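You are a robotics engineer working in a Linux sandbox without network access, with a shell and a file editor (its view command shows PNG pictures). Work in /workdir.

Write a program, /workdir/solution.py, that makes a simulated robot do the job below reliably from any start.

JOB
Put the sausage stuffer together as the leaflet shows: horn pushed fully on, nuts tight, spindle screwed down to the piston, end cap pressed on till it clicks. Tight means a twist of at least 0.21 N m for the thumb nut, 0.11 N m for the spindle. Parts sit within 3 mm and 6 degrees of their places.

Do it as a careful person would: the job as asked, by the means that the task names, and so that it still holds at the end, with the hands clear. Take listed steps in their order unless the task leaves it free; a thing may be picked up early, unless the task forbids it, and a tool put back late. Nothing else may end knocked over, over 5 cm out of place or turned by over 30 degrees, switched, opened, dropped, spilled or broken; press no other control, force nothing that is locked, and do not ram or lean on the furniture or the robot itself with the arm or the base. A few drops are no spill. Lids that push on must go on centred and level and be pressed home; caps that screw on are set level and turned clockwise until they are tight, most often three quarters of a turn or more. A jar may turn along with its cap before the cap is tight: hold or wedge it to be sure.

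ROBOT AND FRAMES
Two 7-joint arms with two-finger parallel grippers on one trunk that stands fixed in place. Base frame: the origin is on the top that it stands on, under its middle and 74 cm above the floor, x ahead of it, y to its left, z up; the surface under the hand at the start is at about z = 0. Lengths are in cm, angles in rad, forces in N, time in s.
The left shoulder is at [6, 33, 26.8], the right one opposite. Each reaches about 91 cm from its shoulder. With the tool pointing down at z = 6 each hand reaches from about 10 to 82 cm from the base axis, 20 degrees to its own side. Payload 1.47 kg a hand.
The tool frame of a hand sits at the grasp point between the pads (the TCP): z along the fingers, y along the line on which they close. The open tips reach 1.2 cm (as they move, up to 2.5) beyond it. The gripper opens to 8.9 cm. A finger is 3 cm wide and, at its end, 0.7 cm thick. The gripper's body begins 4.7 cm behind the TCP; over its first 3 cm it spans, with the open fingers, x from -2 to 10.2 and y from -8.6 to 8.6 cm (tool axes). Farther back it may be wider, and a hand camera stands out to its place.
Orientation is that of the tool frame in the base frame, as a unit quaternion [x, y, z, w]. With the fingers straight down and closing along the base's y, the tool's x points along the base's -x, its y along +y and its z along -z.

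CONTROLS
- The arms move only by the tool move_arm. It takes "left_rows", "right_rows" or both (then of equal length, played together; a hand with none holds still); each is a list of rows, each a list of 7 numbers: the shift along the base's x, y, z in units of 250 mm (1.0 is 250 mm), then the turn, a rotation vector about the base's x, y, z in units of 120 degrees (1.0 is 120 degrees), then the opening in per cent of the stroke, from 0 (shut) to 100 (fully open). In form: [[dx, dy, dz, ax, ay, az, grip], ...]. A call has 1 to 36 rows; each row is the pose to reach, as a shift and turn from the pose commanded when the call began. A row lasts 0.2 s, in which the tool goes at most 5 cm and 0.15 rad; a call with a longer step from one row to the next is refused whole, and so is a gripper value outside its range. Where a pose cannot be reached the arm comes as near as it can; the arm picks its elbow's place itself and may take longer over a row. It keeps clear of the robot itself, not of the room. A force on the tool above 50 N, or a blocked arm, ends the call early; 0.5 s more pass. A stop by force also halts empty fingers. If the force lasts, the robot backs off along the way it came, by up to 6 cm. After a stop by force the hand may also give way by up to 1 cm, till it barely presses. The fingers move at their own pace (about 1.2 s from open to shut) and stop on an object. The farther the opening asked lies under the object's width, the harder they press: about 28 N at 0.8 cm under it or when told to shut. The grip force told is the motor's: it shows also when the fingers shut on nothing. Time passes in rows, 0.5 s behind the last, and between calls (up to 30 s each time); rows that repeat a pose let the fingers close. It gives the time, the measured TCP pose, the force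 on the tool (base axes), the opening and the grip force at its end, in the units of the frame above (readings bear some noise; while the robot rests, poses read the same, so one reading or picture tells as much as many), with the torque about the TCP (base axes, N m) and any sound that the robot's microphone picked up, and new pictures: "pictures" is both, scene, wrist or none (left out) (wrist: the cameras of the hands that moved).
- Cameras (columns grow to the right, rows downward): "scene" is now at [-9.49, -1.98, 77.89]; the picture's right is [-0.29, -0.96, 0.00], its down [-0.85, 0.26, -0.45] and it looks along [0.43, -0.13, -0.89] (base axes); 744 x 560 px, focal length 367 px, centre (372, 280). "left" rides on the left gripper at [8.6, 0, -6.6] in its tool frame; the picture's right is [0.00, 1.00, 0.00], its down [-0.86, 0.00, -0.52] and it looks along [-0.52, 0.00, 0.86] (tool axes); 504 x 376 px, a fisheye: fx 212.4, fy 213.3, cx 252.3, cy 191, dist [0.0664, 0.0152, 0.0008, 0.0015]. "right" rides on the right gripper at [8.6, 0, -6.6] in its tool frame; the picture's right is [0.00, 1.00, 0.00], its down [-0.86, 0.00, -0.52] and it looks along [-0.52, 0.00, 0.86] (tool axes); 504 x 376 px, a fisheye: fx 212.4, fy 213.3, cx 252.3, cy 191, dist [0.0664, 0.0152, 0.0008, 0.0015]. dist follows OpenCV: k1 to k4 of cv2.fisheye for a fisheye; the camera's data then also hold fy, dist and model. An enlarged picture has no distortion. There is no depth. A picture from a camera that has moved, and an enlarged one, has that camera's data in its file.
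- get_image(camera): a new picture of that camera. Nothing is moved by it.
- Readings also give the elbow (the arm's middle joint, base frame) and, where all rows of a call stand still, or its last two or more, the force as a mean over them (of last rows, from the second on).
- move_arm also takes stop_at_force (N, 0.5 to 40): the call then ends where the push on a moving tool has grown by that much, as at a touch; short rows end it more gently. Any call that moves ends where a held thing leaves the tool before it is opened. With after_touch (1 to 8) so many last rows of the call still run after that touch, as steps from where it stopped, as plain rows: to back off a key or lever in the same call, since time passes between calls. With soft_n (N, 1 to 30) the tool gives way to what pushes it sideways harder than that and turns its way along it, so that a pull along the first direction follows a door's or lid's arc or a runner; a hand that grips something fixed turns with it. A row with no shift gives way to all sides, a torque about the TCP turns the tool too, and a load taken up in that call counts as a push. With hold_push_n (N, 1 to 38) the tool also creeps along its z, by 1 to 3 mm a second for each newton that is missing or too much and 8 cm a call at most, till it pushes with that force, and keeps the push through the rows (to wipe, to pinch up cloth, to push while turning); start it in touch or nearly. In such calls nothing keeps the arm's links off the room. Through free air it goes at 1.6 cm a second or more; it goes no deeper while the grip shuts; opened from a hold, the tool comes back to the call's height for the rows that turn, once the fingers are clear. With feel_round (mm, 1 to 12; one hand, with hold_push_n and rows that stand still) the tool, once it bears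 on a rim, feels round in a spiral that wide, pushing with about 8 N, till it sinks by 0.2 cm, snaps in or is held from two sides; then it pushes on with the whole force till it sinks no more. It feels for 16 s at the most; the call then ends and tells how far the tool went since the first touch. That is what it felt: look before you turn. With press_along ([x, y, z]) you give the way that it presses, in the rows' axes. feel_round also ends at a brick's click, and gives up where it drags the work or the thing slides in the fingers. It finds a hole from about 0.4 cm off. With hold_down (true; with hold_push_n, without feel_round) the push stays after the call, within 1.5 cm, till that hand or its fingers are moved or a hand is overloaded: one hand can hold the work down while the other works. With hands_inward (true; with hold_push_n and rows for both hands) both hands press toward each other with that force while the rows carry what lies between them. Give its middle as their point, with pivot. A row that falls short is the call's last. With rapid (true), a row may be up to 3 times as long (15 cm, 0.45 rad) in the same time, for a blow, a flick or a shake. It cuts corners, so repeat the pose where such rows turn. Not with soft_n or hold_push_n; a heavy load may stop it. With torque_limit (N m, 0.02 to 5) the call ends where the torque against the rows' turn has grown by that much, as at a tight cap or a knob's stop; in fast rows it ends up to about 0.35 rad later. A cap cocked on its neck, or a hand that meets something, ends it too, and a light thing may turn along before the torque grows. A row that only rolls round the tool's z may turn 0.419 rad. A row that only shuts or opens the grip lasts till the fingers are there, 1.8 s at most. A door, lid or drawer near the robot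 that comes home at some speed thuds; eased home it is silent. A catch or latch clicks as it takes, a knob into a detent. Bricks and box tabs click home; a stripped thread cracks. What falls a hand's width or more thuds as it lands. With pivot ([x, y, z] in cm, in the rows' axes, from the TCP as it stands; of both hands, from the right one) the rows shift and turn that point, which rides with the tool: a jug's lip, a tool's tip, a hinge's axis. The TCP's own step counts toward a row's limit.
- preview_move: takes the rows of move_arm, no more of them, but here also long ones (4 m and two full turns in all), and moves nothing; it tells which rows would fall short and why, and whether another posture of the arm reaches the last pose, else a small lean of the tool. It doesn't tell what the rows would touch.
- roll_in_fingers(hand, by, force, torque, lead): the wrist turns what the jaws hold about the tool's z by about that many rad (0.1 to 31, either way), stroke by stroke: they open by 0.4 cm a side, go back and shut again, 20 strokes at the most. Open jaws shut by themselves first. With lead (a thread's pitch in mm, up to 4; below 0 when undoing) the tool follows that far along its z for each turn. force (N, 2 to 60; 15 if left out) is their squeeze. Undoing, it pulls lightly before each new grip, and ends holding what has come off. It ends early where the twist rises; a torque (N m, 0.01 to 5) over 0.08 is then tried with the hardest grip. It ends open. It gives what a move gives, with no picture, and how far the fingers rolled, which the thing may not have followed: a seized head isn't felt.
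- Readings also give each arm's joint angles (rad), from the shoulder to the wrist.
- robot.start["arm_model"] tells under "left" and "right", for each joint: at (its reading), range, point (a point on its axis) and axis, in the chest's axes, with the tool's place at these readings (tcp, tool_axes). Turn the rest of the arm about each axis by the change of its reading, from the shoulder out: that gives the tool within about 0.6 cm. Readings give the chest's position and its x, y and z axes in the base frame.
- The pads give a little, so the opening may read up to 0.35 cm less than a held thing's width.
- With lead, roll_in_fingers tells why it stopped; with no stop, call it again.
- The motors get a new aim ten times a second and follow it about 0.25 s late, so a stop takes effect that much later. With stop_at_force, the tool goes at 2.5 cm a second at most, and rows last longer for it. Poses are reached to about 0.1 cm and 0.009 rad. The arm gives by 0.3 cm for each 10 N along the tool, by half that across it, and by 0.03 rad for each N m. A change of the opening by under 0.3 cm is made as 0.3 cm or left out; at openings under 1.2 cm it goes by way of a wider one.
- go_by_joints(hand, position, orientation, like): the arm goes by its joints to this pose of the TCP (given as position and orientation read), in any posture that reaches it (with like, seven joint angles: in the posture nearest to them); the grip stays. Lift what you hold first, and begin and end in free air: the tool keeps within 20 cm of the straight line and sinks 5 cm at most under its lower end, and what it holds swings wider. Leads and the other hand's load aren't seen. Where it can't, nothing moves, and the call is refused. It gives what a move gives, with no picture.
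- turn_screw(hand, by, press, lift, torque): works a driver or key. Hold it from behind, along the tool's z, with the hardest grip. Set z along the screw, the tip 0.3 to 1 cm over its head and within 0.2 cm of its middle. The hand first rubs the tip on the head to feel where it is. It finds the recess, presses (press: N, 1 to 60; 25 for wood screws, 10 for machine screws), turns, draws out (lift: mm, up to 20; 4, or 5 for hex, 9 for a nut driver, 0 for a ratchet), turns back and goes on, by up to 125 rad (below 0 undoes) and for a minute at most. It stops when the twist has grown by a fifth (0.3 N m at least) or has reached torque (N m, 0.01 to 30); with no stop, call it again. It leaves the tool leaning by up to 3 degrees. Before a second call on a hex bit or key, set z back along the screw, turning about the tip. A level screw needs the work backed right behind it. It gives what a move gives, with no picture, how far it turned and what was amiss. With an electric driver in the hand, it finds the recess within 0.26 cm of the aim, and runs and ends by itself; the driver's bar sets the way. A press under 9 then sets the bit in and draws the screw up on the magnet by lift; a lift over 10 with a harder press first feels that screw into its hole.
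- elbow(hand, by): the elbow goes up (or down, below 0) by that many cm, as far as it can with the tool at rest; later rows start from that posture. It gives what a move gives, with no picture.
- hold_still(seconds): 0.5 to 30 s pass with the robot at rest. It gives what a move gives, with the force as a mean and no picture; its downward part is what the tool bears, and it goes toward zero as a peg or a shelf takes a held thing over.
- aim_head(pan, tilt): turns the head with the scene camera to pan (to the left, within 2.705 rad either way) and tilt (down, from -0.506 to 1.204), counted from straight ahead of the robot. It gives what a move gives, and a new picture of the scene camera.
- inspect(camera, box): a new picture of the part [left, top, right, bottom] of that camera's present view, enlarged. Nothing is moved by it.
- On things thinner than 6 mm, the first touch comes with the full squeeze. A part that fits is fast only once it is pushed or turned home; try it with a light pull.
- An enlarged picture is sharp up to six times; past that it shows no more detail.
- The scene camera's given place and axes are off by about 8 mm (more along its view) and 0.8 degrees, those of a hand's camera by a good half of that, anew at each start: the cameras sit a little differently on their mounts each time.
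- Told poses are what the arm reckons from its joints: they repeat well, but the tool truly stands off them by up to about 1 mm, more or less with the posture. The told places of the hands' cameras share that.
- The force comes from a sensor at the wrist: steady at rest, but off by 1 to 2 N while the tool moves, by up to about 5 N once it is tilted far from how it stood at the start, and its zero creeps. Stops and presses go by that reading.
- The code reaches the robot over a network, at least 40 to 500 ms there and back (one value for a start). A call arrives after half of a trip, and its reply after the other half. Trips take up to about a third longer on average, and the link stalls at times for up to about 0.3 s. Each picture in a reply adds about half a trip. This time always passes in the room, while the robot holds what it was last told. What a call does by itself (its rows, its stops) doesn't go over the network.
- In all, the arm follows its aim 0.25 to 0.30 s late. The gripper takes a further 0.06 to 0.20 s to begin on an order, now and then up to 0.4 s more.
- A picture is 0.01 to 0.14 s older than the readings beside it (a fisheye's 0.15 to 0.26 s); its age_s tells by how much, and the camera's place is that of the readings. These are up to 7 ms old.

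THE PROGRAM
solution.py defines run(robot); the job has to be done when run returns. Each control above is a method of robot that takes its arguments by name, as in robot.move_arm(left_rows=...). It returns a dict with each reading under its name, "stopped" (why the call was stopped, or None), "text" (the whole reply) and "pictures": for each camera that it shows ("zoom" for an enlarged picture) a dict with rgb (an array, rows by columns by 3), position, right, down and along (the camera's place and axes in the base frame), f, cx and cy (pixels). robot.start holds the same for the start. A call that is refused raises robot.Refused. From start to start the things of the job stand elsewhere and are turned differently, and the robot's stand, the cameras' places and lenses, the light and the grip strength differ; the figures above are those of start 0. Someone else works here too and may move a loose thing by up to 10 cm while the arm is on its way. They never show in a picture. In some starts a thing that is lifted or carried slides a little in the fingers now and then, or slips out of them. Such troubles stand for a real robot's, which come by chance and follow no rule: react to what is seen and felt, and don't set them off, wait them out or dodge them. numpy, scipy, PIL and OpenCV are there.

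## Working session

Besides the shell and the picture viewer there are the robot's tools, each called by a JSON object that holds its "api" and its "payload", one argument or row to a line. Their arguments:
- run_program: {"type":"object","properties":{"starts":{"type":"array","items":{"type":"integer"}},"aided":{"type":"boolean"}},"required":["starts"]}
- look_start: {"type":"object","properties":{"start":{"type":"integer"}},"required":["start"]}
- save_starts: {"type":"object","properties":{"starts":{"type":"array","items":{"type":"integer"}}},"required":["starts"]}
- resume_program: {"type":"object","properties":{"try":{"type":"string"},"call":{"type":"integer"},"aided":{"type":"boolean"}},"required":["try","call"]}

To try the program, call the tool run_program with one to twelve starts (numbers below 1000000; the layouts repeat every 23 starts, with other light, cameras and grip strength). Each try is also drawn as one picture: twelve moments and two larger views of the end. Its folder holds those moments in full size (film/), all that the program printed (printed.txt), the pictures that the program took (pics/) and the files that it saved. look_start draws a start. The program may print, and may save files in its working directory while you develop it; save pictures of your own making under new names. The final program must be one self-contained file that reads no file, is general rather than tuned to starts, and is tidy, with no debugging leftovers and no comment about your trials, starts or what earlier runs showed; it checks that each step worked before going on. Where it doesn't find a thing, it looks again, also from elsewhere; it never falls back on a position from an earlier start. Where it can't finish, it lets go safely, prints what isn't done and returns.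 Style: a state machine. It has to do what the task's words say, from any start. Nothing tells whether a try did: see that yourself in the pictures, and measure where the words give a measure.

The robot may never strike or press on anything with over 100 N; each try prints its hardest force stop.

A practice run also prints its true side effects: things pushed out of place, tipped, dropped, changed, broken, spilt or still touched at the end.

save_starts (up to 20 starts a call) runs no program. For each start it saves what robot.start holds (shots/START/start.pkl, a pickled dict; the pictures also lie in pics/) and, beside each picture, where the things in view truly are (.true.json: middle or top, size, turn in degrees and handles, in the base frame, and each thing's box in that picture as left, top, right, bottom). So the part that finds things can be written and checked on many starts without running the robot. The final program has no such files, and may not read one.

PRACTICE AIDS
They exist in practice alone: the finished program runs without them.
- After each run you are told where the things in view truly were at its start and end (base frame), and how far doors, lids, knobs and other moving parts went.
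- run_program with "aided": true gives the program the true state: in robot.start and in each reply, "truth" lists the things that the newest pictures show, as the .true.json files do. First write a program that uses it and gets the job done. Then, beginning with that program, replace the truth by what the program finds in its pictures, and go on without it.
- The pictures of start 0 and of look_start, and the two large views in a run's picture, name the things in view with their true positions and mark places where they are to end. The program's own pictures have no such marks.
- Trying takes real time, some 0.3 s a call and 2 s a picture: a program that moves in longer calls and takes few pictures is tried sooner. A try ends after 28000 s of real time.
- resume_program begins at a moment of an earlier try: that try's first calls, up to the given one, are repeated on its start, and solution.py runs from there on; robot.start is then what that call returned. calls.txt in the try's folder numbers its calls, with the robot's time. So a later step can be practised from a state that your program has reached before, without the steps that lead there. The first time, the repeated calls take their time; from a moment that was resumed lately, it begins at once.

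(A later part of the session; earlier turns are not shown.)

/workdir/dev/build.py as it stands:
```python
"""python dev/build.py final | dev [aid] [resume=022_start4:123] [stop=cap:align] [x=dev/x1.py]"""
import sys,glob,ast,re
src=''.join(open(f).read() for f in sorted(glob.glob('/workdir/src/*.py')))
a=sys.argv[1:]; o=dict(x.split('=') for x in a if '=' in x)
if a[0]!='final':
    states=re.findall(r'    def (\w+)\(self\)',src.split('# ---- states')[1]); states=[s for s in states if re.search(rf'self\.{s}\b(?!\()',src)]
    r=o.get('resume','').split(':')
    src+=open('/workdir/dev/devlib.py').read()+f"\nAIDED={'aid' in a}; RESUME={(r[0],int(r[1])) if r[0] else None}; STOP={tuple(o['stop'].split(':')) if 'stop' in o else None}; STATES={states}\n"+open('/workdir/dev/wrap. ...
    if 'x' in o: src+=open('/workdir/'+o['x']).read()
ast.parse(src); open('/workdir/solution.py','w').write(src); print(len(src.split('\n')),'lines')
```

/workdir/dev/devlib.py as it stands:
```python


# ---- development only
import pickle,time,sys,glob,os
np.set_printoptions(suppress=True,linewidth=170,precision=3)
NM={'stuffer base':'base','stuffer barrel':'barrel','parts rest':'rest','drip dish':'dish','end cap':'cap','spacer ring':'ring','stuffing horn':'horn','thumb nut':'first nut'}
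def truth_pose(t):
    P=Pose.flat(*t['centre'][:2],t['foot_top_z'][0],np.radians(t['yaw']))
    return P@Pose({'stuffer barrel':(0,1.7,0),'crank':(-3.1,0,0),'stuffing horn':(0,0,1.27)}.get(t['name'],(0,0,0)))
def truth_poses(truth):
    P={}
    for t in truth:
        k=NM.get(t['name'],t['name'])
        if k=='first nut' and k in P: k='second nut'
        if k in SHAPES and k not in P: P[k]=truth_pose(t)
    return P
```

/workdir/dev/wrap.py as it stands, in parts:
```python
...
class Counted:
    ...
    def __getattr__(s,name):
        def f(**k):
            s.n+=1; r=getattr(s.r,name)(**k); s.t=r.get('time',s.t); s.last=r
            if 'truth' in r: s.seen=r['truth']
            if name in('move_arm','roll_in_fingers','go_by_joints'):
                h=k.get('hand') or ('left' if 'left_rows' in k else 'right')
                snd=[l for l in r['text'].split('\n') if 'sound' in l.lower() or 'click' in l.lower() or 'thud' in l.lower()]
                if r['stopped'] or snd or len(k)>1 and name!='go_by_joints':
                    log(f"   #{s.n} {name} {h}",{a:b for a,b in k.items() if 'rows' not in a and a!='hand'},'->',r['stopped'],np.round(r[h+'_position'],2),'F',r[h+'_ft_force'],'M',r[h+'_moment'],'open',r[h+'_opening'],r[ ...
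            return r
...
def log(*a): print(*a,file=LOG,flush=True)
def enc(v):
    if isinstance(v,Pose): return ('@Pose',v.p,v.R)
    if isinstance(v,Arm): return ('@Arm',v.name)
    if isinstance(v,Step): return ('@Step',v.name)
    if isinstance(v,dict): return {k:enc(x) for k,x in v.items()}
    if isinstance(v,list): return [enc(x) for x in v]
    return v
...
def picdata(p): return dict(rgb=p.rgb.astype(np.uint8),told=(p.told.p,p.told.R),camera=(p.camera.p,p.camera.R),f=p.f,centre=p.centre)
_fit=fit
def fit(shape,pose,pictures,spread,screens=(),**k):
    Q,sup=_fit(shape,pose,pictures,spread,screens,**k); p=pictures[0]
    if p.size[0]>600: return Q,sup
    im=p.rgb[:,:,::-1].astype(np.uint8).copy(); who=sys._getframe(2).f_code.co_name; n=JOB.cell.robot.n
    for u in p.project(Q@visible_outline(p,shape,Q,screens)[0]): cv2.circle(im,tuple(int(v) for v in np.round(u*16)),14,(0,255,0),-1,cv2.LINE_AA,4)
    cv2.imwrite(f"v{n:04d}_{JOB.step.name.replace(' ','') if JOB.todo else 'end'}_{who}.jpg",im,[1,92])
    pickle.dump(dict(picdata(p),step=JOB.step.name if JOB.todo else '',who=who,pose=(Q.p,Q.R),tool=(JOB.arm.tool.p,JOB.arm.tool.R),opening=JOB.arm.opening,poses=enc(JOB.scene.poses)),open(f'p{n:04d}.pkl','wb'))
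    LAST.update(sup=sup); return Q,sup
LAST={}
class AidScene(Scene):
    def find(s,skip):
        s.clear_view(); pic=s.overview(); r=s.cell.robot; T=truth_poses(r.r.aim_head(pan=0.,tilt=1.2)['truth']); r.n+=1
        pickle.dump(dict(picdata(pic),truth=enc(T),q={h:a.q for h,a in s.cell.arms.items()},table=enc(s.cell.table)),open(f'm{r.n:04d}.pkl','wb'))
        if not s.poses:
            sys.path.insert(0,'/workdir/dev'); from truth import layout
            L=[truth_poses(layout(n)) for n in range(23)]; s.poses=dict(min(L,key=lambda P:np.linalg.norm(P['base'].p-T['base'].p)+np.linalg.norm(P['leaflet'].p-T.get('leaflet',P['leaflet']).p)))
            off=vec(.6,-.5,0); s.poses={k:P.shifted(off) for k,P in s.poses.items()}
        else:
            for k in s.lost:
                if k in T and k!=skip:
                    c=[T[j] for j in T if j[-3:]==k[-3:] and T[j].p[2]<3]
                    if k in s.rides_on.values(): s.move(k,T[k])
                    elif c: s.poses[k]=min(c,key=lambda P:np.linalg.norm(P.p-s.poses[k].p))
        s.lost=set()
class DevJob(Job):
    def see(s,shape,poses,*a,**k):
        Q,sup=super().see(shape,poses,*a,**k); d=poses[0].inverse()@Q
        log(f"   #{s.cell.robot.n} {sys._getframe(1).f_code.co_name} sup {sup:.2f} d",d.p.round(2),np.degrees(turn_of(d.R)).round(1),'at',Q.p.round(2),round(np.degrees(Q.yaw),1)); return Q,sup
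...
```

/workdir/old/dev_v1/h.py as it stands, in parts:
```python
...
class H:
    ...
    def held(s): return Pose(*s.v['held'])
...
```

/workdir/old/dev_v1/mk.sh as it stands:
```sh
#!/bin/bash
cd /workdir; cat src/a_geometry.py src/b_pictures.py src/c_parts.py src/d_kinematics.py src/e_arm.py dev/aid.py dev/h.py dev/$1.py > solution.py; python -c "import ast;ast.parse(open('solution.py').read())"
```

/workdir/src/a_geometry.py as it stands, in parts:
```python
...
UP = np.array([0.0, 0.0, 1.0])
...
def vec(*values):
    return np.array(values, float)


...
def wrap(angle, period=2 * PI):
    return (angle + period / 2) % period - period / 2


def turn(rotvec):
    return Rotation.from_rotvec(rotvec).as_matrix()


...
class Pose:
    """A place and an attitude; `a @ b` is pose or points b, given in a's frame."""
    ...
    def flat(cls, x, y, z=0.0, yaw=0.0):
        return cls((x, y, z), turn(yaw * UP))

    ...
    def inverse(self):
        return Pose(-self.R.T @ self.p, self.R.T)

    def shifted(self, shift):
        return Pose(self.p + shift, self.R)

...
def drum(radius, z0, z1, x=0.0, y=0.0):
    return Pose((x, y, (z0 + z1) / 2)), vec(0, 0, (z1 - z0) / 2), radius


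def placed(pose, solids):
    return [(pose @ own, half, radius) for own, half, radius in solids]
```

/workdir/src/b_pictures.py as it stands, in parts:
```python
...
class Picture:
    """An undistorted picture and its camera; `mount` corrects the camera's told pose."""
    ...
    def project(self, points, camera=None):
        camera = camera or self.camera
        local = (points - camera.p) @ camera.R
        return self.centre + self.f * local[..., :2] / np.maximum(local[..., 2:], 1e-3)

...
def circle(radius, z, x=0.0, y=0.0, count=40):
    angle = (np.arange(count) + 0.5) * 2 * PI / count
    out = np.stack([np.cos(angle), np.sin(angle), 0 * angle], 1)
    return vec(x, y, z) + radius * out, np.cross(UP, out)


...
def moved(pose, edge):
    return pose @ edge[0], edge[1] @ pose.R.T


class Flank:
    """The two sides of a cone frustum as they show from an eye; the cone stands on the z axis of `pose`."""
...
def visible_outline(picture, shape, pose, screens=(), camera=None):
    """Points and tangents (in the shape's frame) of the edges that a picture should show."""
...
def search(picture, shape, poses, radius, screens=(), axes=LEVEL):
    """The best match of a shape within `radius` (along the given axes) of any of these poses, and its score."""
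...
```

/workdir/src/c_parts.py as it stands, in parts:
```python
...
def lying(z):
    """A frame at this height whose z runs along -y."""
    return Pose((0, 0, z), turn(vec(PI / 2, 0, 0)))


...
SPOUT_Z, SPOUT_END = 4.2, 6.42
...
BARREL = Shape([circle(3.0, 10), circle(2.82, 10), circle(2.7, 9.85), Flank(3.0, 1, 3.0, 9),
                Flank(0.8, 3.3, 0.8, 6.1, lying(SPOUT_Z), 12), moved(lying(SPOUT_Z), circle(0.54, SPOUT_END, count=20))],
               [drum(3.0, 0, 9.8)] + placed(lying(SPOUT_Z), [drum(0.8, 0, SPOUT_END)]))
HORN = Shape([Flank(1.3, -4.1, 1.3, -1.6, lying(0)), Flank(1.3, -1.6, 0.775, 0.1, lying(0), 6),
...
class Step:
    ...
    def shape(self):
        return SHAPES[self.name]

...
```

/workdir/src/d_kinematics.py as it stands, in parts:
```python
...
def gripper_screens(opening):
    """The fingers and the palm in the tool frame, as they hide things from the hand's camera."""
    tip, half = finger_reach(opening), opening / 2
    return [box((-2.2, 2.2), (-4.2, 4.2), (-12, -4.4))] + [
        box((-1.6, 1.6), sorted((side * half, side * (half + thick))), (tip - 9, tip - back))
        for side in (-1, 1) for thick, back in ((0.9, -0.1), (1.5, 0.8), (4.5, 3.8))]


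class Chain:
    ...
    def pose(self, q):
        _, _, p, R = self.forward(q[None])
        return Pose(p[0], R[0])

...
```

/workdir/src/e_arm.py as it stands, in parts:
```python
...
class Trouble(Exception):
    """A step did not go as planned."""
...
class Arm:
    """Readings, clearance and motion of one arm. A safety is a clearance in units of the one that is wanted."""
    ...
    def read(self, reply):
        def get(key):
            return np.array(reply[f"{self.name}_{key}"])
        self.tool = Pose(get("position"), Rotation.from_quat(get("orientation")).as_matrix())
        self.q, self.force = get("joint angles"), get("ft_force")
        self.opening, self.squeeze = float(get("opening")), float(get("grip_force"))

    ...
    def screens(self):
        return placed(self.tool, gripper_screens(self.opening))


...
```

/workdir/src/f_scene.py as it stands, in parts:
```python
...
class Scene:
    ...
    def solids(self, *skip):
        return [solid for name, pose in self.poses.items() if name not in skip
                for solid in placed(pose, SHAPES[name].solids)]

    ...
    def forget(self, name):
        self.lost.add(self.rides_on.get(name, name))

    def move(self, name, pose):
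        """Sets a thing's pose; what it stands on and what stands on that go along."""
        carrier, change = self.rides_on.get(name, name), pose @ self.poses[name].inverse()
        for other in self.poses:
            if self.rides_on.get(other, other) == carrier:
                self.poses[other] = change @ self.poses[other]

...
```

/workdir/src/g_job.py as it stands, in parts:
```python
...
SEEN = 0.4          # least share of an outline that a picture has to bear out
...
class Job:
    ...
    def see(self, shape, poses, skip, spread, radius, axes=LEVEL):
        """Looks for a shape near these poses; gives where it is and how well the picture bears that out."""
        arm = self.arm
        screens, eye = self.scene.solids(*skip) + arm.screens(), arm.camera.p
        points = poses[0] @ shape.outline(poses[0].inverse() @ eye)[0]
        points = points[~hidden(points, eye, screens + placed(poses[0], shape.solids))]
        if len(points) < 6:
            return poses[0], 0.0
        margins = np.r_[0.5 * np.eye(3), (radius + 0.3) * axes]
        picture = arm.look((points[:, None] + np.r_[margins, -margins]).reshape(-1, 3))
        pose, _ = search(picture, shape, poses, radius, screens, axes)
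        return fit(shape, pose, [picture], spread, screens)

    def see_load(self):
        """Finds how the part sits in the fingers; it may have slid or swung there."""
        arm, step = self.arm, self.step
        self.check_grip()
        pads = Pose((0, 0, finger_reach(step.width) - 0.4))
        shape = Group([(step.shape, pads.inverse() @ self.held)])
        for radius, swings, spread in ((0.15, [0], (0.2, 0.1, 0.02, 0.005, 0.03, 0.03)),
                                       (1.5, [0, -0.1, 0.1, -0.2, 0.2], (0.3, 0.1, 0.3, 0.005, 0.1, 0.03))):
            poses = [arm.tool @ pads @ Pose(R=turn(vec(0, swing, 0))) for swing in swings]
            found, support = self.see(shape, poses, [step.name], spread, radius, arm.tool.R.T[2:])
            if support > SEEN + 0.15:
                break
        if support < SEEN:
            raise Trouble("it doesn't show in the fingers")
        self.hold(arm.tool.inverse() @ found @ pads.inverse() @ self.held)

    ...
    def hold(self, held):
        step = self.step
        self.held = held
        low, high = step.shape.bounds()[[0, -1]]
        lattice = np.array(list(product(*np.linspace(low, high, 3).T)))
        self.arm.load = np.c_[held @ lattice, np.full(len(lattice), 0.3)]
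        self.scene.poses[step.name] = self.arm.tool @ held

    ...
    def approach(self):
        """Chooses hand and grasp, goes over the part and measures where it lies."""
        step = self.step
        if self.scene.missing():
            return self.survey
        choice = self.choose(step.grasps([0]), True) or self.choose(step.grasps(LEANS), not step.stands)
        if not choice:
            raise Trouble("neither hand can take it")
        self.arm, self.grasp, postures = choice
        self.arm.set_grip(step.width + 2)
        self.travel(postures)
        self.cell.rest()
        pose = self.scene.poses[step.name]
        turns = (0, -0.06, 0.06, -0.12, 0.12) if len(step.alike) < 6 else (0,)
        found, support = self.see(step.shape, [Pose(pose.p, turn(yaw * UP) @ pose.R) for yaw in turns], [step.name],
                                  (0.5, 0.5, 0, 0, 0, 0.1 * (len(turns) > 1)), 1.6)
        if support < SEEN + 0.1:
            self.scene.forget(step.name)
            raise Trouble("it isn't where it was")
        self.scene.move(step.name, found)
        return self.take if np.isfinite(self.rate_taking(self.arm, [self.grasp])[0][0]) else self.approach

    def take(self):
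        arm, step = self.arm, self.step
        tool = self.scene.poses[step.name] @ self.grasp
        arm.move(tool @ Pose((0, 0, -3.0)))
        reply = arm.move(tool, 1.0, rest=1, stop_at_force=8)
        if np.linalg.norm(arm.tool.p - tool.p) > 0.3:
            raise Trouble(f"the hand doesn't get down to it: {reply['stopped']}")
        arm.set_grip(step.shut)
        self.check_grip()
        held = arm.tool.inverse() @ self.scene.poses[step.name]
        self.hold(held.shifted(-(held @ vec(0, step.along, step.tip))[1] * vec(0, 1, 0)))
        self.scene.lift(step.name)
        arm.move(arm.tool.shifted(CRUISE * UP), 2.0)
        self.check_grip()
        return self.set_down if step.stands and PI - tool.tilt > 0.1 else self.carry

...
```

View /workdir/pics/s.png

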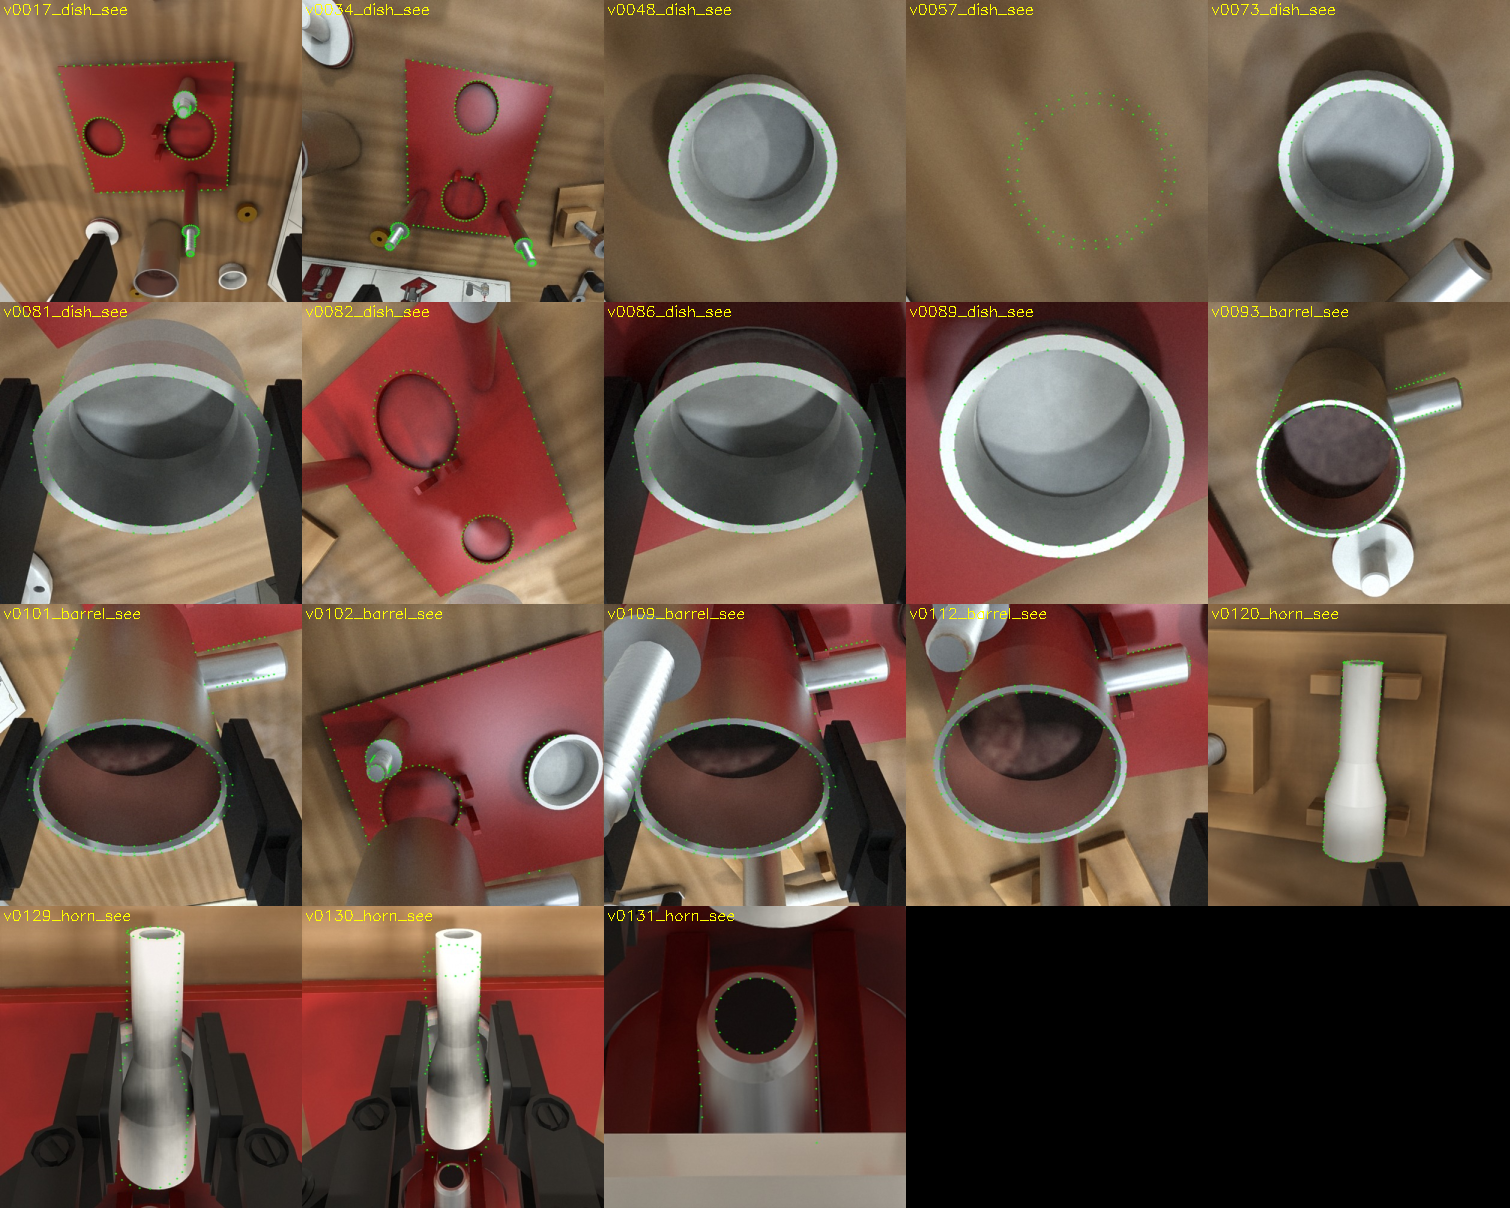

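```bash
cd /workdir
cat > dev/ld.py <<'EOF'
import pickle,sys,time,glob
for f in sorted(glob.glob('/workdir/src/*.py'))+['/workdir/dev/devlib.py']: exec(compile(open(f).read(),f,'exec'))
def dec(v):
    if isinstance(v,tuple) and v and isinstance(v[0],str) and v[0]=='@Pose': return Pose(v[1],v[2])
    if isinstance(v,dict): return {k:dec(x) for k,x in v.items()}
    if isinstance(v,list): return [dec(x) for x in v]
    return v
def load(f):
    s=dec(pickle.load(open(f,'rb'))); R=s['camera'][1]
    s['pic']=Picture(dict(rgb=s['rgb'],position=s['camera'][0],right=R[:,0],down=R[:,1],along=R[:,2],f=s['f'],cx=s['centre'][0]+.5,cy=s['centre'][1]+.5))
    for k in('pose','tool'):
        if k in s: s[k]=Pose(*s[k])
    return s
def dots(p,sh,pose,scr=(),sc=1,col=(0,255,0),im=None):
    if im is None: im=cv2.resize(p.rgb[:,:,::-1].astype(np.uint8),None,fx=sc,fy=sc,interpolation=cv2.INTER_CUBIC).copy()
    for u in p.project(pose@visible_outline(p,sh,pose,scr)[0]): cv2.circle(im,tuple(int(v) for v in np.round(((u+.5)*sc-.5)*16)),14,col,-1,cv2.LINE_AA,4)
    return im
def sheet(ims,cols,name='s'):
    H=max(i.shape[0] for i in ims); W=max(i.shape[1] for i in ims); O=np.zeros((-(-len(ims)//cols)*H,cols*W,3),np.uint8)
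    for k,i in enumerate(ims): O[k//cols*H:k//cols*H+i.shape[0],k%cols*W:k%cols*W+i.shape[1]]=i
    cv2.imwrite(f'/workdir/pics/{name}.png',O)
EOF
cat > dev/t1.py <<'EOF'
exec(open('/workdir/dev/ld.py').read())
ims=[]
for n in (93,112):
    s=load(f'runs/022_start4/p{n:04d}.pkl'); P=s['pose']
    if n==93: P=Pose.flat(*P.p,np.radians(-8))
    ims.append(dots(s['pic'],BARREL,P,sc=1.5))
sheet(ims,2)
EOF
python dev/t1.py; cat runs/022_start4/calls.txt | sed -n 45,58p | cut -c1-200
```

```text
45 52.2 s move_arm
46 54.5 s go_by_joints
47 55.6 s hold_still
48 55.7 s inspect
49 57.3 s move_arm
50 60.2 s move_arm
51 61.5 s move_arm
52 62.7 s move_arm
53 64.4 s move_arm
54 65.7 s move_arm
55 66.7 s go_by_joints
56 67.8 s hold_still
57 67.9 s inspect
58 69.2 s move_arm
```

View /workdir/pics/s.png

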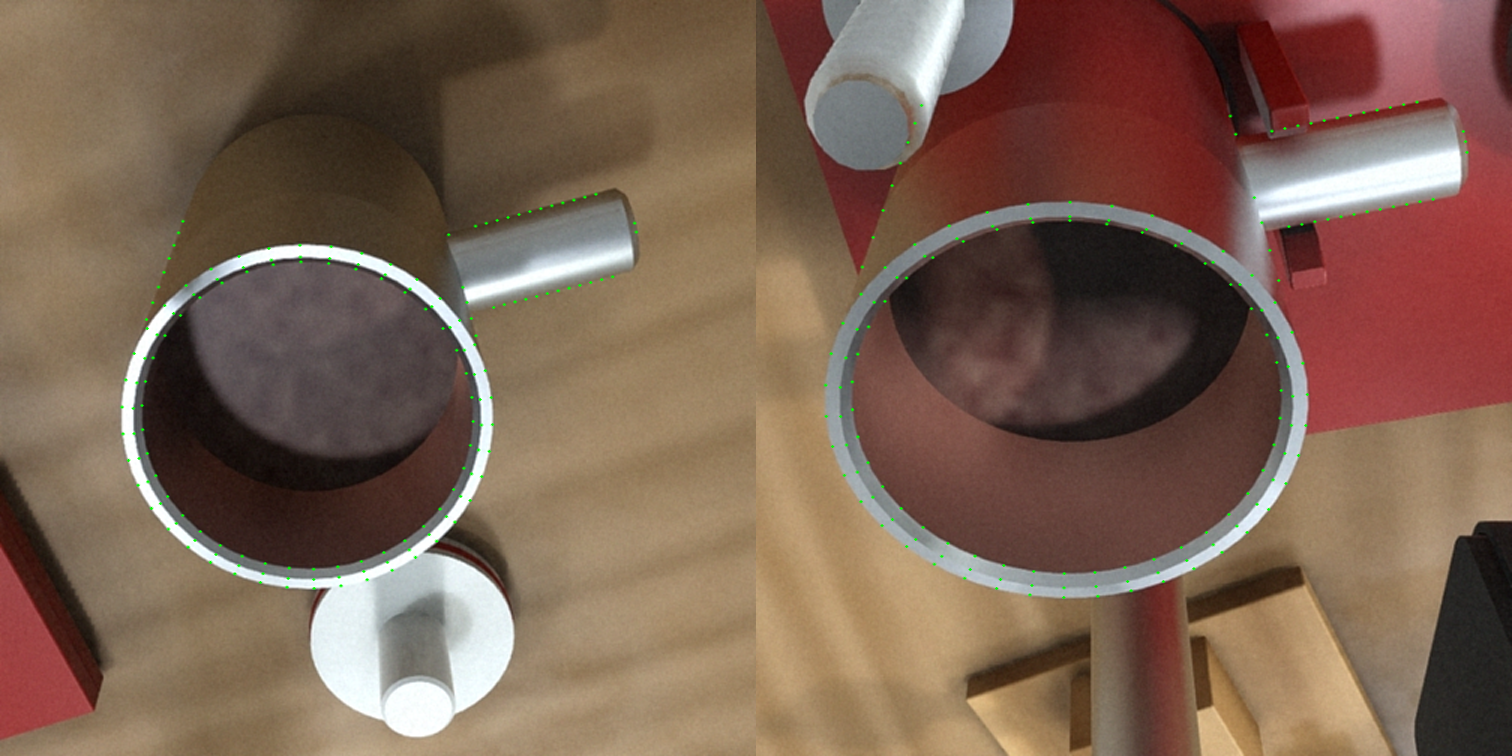

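```bash
cd /workdir; python - <<'EOF'
import re
def sub(f,a,b,n=1):
    s=open(f).read(); assert s.count(a)>=1,(f,a); open(f,'w').write(s.replace(a,b) if n==0 else s.replace(a,b,n))
g='src/g_job.py'
sub(g,"""        pose, _ = search(picture, shape, poses, radius, screens, axes)
        return fit(shape, pose, [picture], spread, screens)
""","""        return max((fit(shape, search(picture, shape, [pose], radius, screens, axes)[0], [picture], spread, screens)
                    for pose in poses), key=lambda result: result[1])
""")
sub(g,"self.hold(held.shifted(-(held @ vec(0, step.along, step.tip))[1] * vec(0, 1, 0)))","self.hold(held.shifted(-(held @ vec(0, step.along, 0))[1] * vec(0, 1, 0)))")
sub(g,"""        pose = self.scene.poses[step.name]
        turns = (0, -0.06, 0.06, -0.12, 0.12) if len(step.alike) < 6 else (0,)
        found, support = self.see(step.shape, [Pose(pose.p, turn(yaw * UP) @ pose.R) for yaw in turns], [step.name],
                                  (0.5, 0.5, 0, 0, 0, 0.1 * (len(turns) > 1)), 1.6)
        if support < SEEN + 0.1:
            self.scene.forget(step.name)
            raise Trouble("it isn't where it was")
        self.scene.move(step.name, found)
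        return""","""        self.see_lying(1.6)
        return""")
sub(g,"""    def see_load(self):""","""    def see_lying(self, radius):
        \"\"\"Measures where the part lies; it is lost if it doesn't show within `radius` of where it was.\"\"\"
        step = self.step
        pose = self.scene.poses[step.name]
        turns = radius * np.linspace(-0.08, 0.08, 7) if len(step.alike) < 6 else (0,)
        found, support = self.see(step.shape, [Pose(pose.p, turn(yaw * UP) @ pose.R) for yaw in turns], [step.name],
                                  (0.5, 0.5, 0, 0, 0, 0.1 * (len(turns) > 1)), radius)
        if support < SEEN + 0.1:
            self.scene.forget(step.name)
            raise Trouble("it isn't where it was")
        self.scene.move(step.name, found)

    def see_load(self):""")
sub(g,"""        tool = self.scene.poses[step.name] @ self.grasp
        arm.move(tool @ Pose((0, 0, -3.0)))
        reply = arm.move(tool, 1.0, rest=1, stop_at_force=8)
""","""        arm.move(self.scene.poses[step.name] @ self.grasp @ Pose((0, 0, -3.5)), rest=2, stop_at_force=8)
        self.see_lying(0.5)
        tool = self.scene.poses[step.name] @ self.grasp
        reply = arm.move(tool, 1.0, rest=1, stop_at_force=8)
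""")
sub('src/c_parts.py',"moved(lying(SPOUT_Z), circle(0.54, SPOUT_END, count=20))],","moved(lying(SPOUT_Z), circle(0.54, SPOUT_END, count=20)),\n                moved(lying(SPOUT_Z), circle(0.8, 6.2, count=20))],")
sub('src/c_parts.py',"[drum(3.0, 0, 9.8)] + placed(lying(SPOUT_Z), [drum(0.8, 0, SPOUT_END)]))","[drum(3.0, 0, 9.8)] + placed(lying(SPOUT_Z), [drum(0.8, 0, 6.2), drum(0.62, 0, SPOUT_END)]))")
w='dev/wrap.py'
s=open(w).read(); a=s.index('_fit=fit'); b=s.index('class AidScene')
s=s[:a]+'''_look=Arm.look
def look(s,p): LAST['pic']=_look(s,p); return LAST['pic']
Arm.look=look; LAST={}
def keep(j,shape,Q,skip,who):
    p=LAST.pop('pic',None); n=j.cell.robot.n; name=j.step.name if j.todo else 'end'
    if p is None: return
    im=p.rgb[:,:,::-1].astype(np.uint8).copy()
    for u in p.project(Q@visible_outline(p,shape,Q,j.scene.solids(*skip)+j.arm.screens())[0]): cv2.circle(im,tuple(int(v) for v in np.round(u*16)),16,(0,255,0),-1,cv2.LINE_AA,4)
    cv2.imwrite(f"v{n:04d}_{name.replace(' ','')}_{who}.jpg",im,[1,92])
    pickle.dump(dict(picdata(p),step=name,who=who,pose=(Q.p,Q.R),tool=(j.arm.tool.p,j.arm.tool.R),opening=j.arm.opening,poses=enc(j.scene.poses)),open(f'p{n:04d}.pkl','wb'))
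'''+s[b:]
s=s.replace("Q,sup=super().see(shape,poses,*a,**k); d=poses[0].inverse()@Q","Q,sup=super().see(shape,poses,*a,**k); d=poses[len(poses)//2].inverse()@Q; keep(s,shape,Q,a[0],sys._getframe(1).f_code.co_name)")
s=s.replace("'->',r['stopped'],","'->',(r['stopped'] or '').split(';')[0].replace('stopped in','').replace('the force on the tool changed by as much as was asked','force'),")
open(w,'w').write(s)
EOF
cat > dev/t1.py <<'EOF'
exec(open('/workdir/dev/ld.py').read())
ims=[]
for n in (93,101,112,131):
    s=load(f'runs/022_start4/p{n:04d}.pkl'); P=s['pose'] if n in(93,112) else s['poses']['barrel']; p=s['pic']; scr=placed(s['tool'],gripper_screens(s['opening']))
    t=time.time(); R=[fit(BARREL,search(p,BARREL,[Pose(P.p,turn(y*UP)@P.R)],.5,scr)[0],[p],(.5,.5,0,0,0,.1),scr) for y in np.linspace(-.12,.12,7)]
    print(n,[(round(np.degrees(q.yaw),1),round(u,2)) for q,u in R],time.time()-t)
    ims.append(dots(p,BARREL,max(R,key=lambda r:r[1])[0],scr,sc=1))
sheet(ims,4)
EOF
python dev/t1.py; python dev/build.py dev aid
```

```text
93 [(np.float64(-10.3), np.float32(0.77)), (np.float64(-7.8), np.float32(0.83)), (np.float64(-7.8), np.float32(0.83)), (np.float64(-4.9), np.float32(0.78)), (np.float64(-2.8), np.float32(0.75)), (np.float64(-0.6), np.float32(0.77)), (np.float64(0.7), np.float32(0.75))] 0.3167450428009033
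101 [(np.float64(-11.7), 0.0), (np.float64(-9.4), 0.0), (np.float64(-7.1), 0.0), (np.float64(-4.8), 0.0), (np.float64(-2.5), 0.0), (np.float64(-0.2), 0.0), (np.float64(2.1), 0.0)] 0.18059206008911133
112 [(np.float64(-99.2), np.float32(0.72)), (np.float64(-97.4), np.float32(0.74)), (np.float64(-94.2), np.float32(0.78)), (np.float64(-92.3), np.float32(0.86)), (np.float64(-89.6), np.float32(0.78)), (np.float64(-89.4), np.float32(0.78)), (np.float64(-86.7), np.float32(0.74))] 0.3029649257659912
131 [(np.float64(-102.5), np.float32(0.17)), (np.float64(-97.2), np.float32(0.25)), (np.float64(-92.0), np.float32(0.51)), (np.float64(-92.0), np.float32(0.51)), (np.float64(-91.1), np.float32(0.51)), (np.float64(-90.0), np.float32(0.47)), (np.float64(-84.0), np.float32(0.22))] 0.30942344665527344
1503 lines
```

View /workdir/pics/s.png

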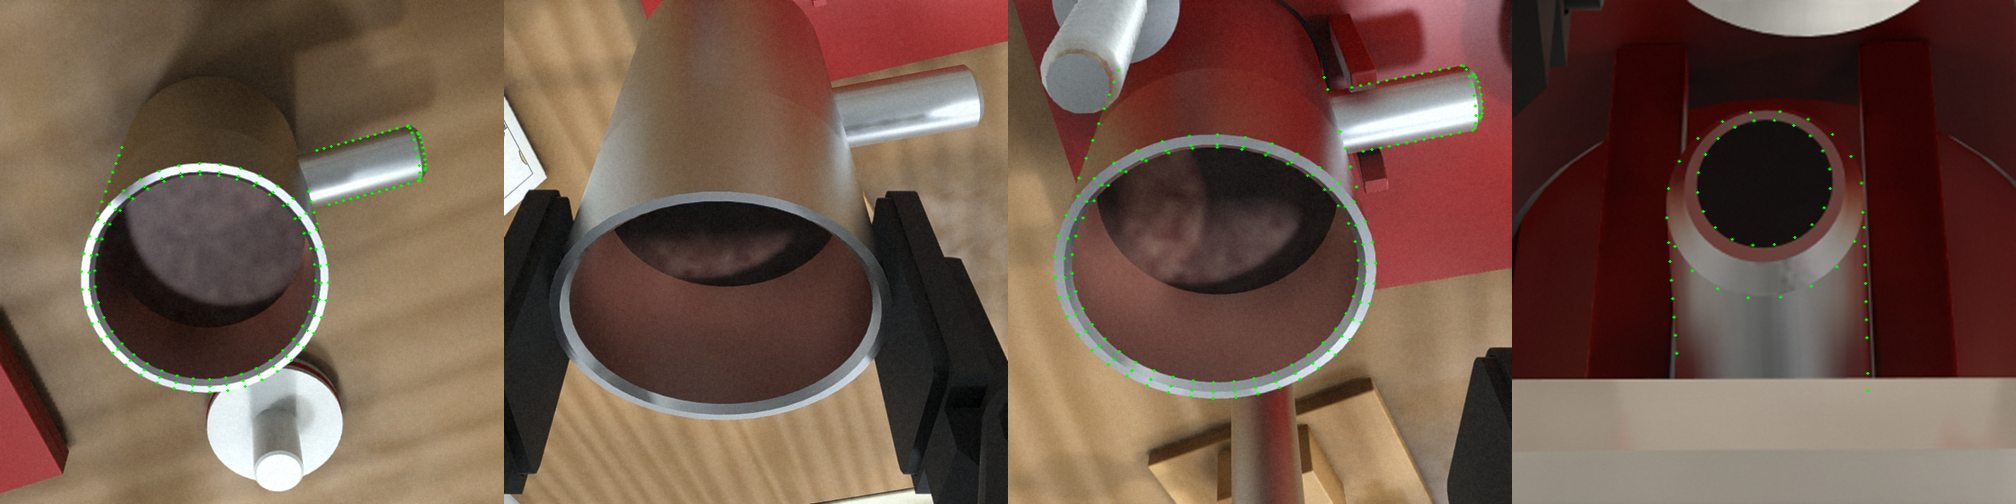

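```bash
cd /workdir; python - <<'EOF'
def sub(f,a,b):
    s=open(f).read(); assert s.count(a)>=1,(f,a); open(f,'w').write(s.replace(a,b,1))
sub('src/c_parts.py',"""                Flank(0.8, 3.3, 0.8, 6.1, lying(SPOUT_Z), 12), moved(lying(SPOUT_Z), circle(0.54, SPOUT_END, count=20)),
                moved(lying(SPOUT_Z), circle(0.8, 6.2, count=20))],""","""                Flank(0.8, 3.3, 0.8, 6.1, lying(SPOUT_Z), 12)]
               + [moved(lying(SPOUT_Z), circle(radius, out, count=20))
                  for radius, out in ((0.54, SPOUT_END), (0.65, SPOUT_END), (0.8, 6.2))],""")
EOF
python dev/build.py dev aid
```

```text
1504 lines
```

{"api": "run_program", "payload": {
  "starts": [4,0,1],
  "aided": true
}}

```text
start 4: the program ran to its end; ended at 310 s after 236 calls; force stops 0; side effects: none; picture: runs/023_start4/film.png
truly, at the start (base frame, cm): stuffer base middle [29.3, 4.2, 7.9], turned -93.0 degrees; drip dish middle [39.4, -23.7, 1.1], turned 152.0 degrees; stuffer barrel middle [27.7, -15.0, 5.0], turned -8.0 degrees; stuffing horn middle [34.4, 27.5, 2.7], turned -79.0 degrees; piston middle [17.9, -11.7, 2.1], turned -125.0 degrees; crossbar middle [36.3, -41.8, 0.6], turned -88.0 degrees; spacer ring middle [44.4, 37.6, 0.4], turned 20.0 degrees; crank middle [49.8, 28.9, 2.2], turned -176.0 degrees; thumb nut middle [20.6, -27.3, 0.7], turned 122.0 degrees; thumb nut middle [41.6, -9.2, 0.7], turned 101.0 degrees; spindle middle [35.6, 21.1, 6.6], turned -79.0 degrees; end cap middle [15.7, 29.2, 0.9], turned 4.0 degrees; leaflet middle [57.7, -7.5, 13.3], turned -94.0 degrees; parts rest middle [34.9, 24.5, 1.6], turned -79.0 degrees
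truly, at the end (base frame, cm): stuffer base middle [29.4, 4.2, 7.9], turned -93.0 degrees; drip dish middle [23.1, 4.4, 2.1], turned -153.0 degrees; stuffer barrel middle [32.2, 4.1, 6.0], turned -93.0 degrees; stuffing horn middle [25.6, 4.4, 5.1], turned -93.0 degrees; piston middle [34.0, 3.9, 9.9], turned -92.0 degrees; crossbar middle [36.3, -41.8, 0.6], turned -88.0 degrees; spacer ring middle [44.4, 37.6, 0.4], turned 20.0 degrees; crank middle [49.8, 28.9, 2.2], turned -176.0 degrees; thumb nut middle [20.6, -27.3, 0.7], turned 122.0 degrees; thumb nut middle [41.6, -9.2, 0.7], turned 101.0 degrees; spindle middle [35.6, 21.1, 6.6], turned -79.0 degrees; end cap middle [15.7, 29.2, 0.9], turned 4.0 degrees; parts rest middle [34.9, 24.5, 1.6], turned -79.0 degrees; leaflet middle [57.7, -7.5, 13.3], turned -94.0 degrees
piston: it doesn't sit on its seat
piston: it isn't where it was
piston: it doesn't sit on its seat
piston: it isn't where it was
piston: it doesn't sit on its seat
Not done: piston, crossbar, first nut, second nut, spindle, ring, crank, cap
calls 236 t 310.2 real 284

start 0: the program ran to its end; ended at 376 s after 296 calls; force stops 0; side effects: none; picture: runs/023_start0/film.png
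truly, at the start (base frame, cm): stuffer base middle [31.3, -6.5, 7.9], turned -90.0 degrees; drip dish middle [13.7, -7.2, 1.1], turned 109.0 degrees; stuffer barrel middle [36.6, -21.2, 5.0], turned 72.0 degrees; stuffing horn middle [31.2, 13.9, 2.7], turned -96.0 degrees; piston middle [11.6, -46.2, 2.1], turned -88.0 degrees; crossbar middle [30.4, -43.6, 0.6], turned 25.0 degrees; spacer ring middle [41.1, 11.5, 0.4], turned -155.0 degrees; crank middle [24.1, 21.5, 2.2], turned 1.0 degrees; thumb nut middle [25.6, -28.1, 0.7], turned -2.0 degrees; thumb nut middle [46.5, -11.8, 0.7], turned 144.0 degrees; spindle middle [30.5, 7.4, 6.6], turned -96.0 degrees; end cap middle [39.7, 21.6, 0.9], turned 91.0 degrees; leaflet middle [60.6, -7.9, 13.3], turned -90.0 degrees; parts rest middle [30.8, 10.9, 1.6], turned -96.0 degrees
truly, at the end (base frame, cm): stuffer base middle [33.1, -6.4, 7.9], turned -91.0 degrees; drip dish middle [21.8, -6.3, 2.0], turned 87.0 degrees; stuffer barrel middle [36.0, -6.5, 6.0], turned -92.0 degrees; stuffing horn middle [29.5, -6.3, 5.1], turned -91.0 degrees; piston middle [37.7, -6.6, 9.9], turned 31.0 degrees; crossbar middle [30.4, -43.6, 0.6], turned 25.0 degrees; spacer ring middle [41.1, 11.5, 0.4], turned -155.0 degrees; crank middle [24.1, 21.5, 2.2], turned 1.0 degrees; thumb nut middle [25.6, -28.1, 0.7], turned -2.0 degrees; thumb nut middle [46.5, -11.8, 0.7], turned 144.0 degrees; spindle middle [30.5, 7.4, 6.6], turned -96.0 degrees; end cap middle [39.7, 21.6, 0.9], turned 91.0 degrees; leaflet middle [60.6, -7.9, 13.3], turned -90.0 degrees; parts rest middle [30.8, 10.9, 1.6], turned -96.0 degrees
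horn: it doesn't sit on its seat
horn: the barrel isn't where it was
piston: it doesn't sit on its seat
piston: it isn't where it was
piston: it isn't where it was
piston: it isn't where it was
piston: it isn't where it was
Not done: piston, crossbar, first nut, second nut, spindle, ring, crank, cap
calls 296 t 376.2 real 377

start 1: the program ran to its end; ended at 220 s after 160 calls; force stops 1, the hardest at 68 N; side effects: st horn is still touched; picture: runs/023_start1/film.png
truly, at the start (base frame, cm): stuffer base middle [28.9, -17.4, 7.9], turned -93.0 degrees; drip dish middle [30.7, -53.0, 1.1], turned -72.0 degrees; stuffer barrel middle [32.2, -37.3, 5.0], turned 84.0 degrees; stuffing horn middle [37.6, 3.6, 2.7], turned -60.0 degrees; piston middle [18.4, -38.1, 2.1], turned -67.0 degrees; crossbar middle [43.3, -40.6, 0.6], turned -96.0 degrees; spacer ring middle [8.0, -4.4, 0.4], turned 166.0 degrees; crank middle [32.3, 17.2, 2.2], turned -36.0 degrees; thumb nut middle [13.1, -23.2, 0.7], turned -130.0 degrees; thumb nut middle [38.3, -52.8, 0.7], turned 148.0 degrees; spindle middle [40.8, -2.0, 6.6], turned -60.0 degrees; end cap middle [46.7, 16.1, 0.9], turned 89.0 degrees; leaflet middle [61.2, -19.6, 13.3], turned -92.0 degrees; parts rest middle [39.0, 1.0, 1.6], turned -60.0 degrees
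truly, at the end (base frame, cm): stuffer base middle [30.5, -17.5, 7.9], turned -93.0 degrees; drip dish middle [24.2, -17.2, 2.1], turned 8.0 degrees; stuffer barrel middle [13.0, -11.3, 4.7], turned 51.0 degrees; stuffing horn middle [22.1, -16.9, 7.5], turned -123.0 degrees; piston middle [18.4, -38.1, 2.1], turned -67.0 degrees; crossbar middle [43.3, -40.6, 0.6], turned -96.0 degrees; spacer ring middle [8.0, -4.4, 0.4], turned 166.0 degrees; crank middle [32.3, 17.2, 2.2], turned -36.0 degrees; thumb nut middle [12.9, -23.4, 0.7], turned -128.0 degrees; thumb nut middle [38.3, -52.8, 0.7], turned 148.0 degrees; spindle middle [40.8, -2.0, 6.6], turned -60.0 degrees; end cap middle [46.7, 16.1, 0.9], turned 89.0 degrees; parts rest middle [39.0, 1.0, 1.6], turned -60.0 degrees; leaflet middle [61.2, -19.6, 13.3], turned -92.0 degrees
horn: it doesn't sit on its seat
horn: it doesn't show in the fingers
horn: it doesn't show in the fingers
horn: it doesn't show in the fingers
horn: it doesn't show in the fingers
Not done: horn, piston, crossbar, first nut, second nut, spindle, ring, crank, cap
calls 160 t 219.9 real 216
```

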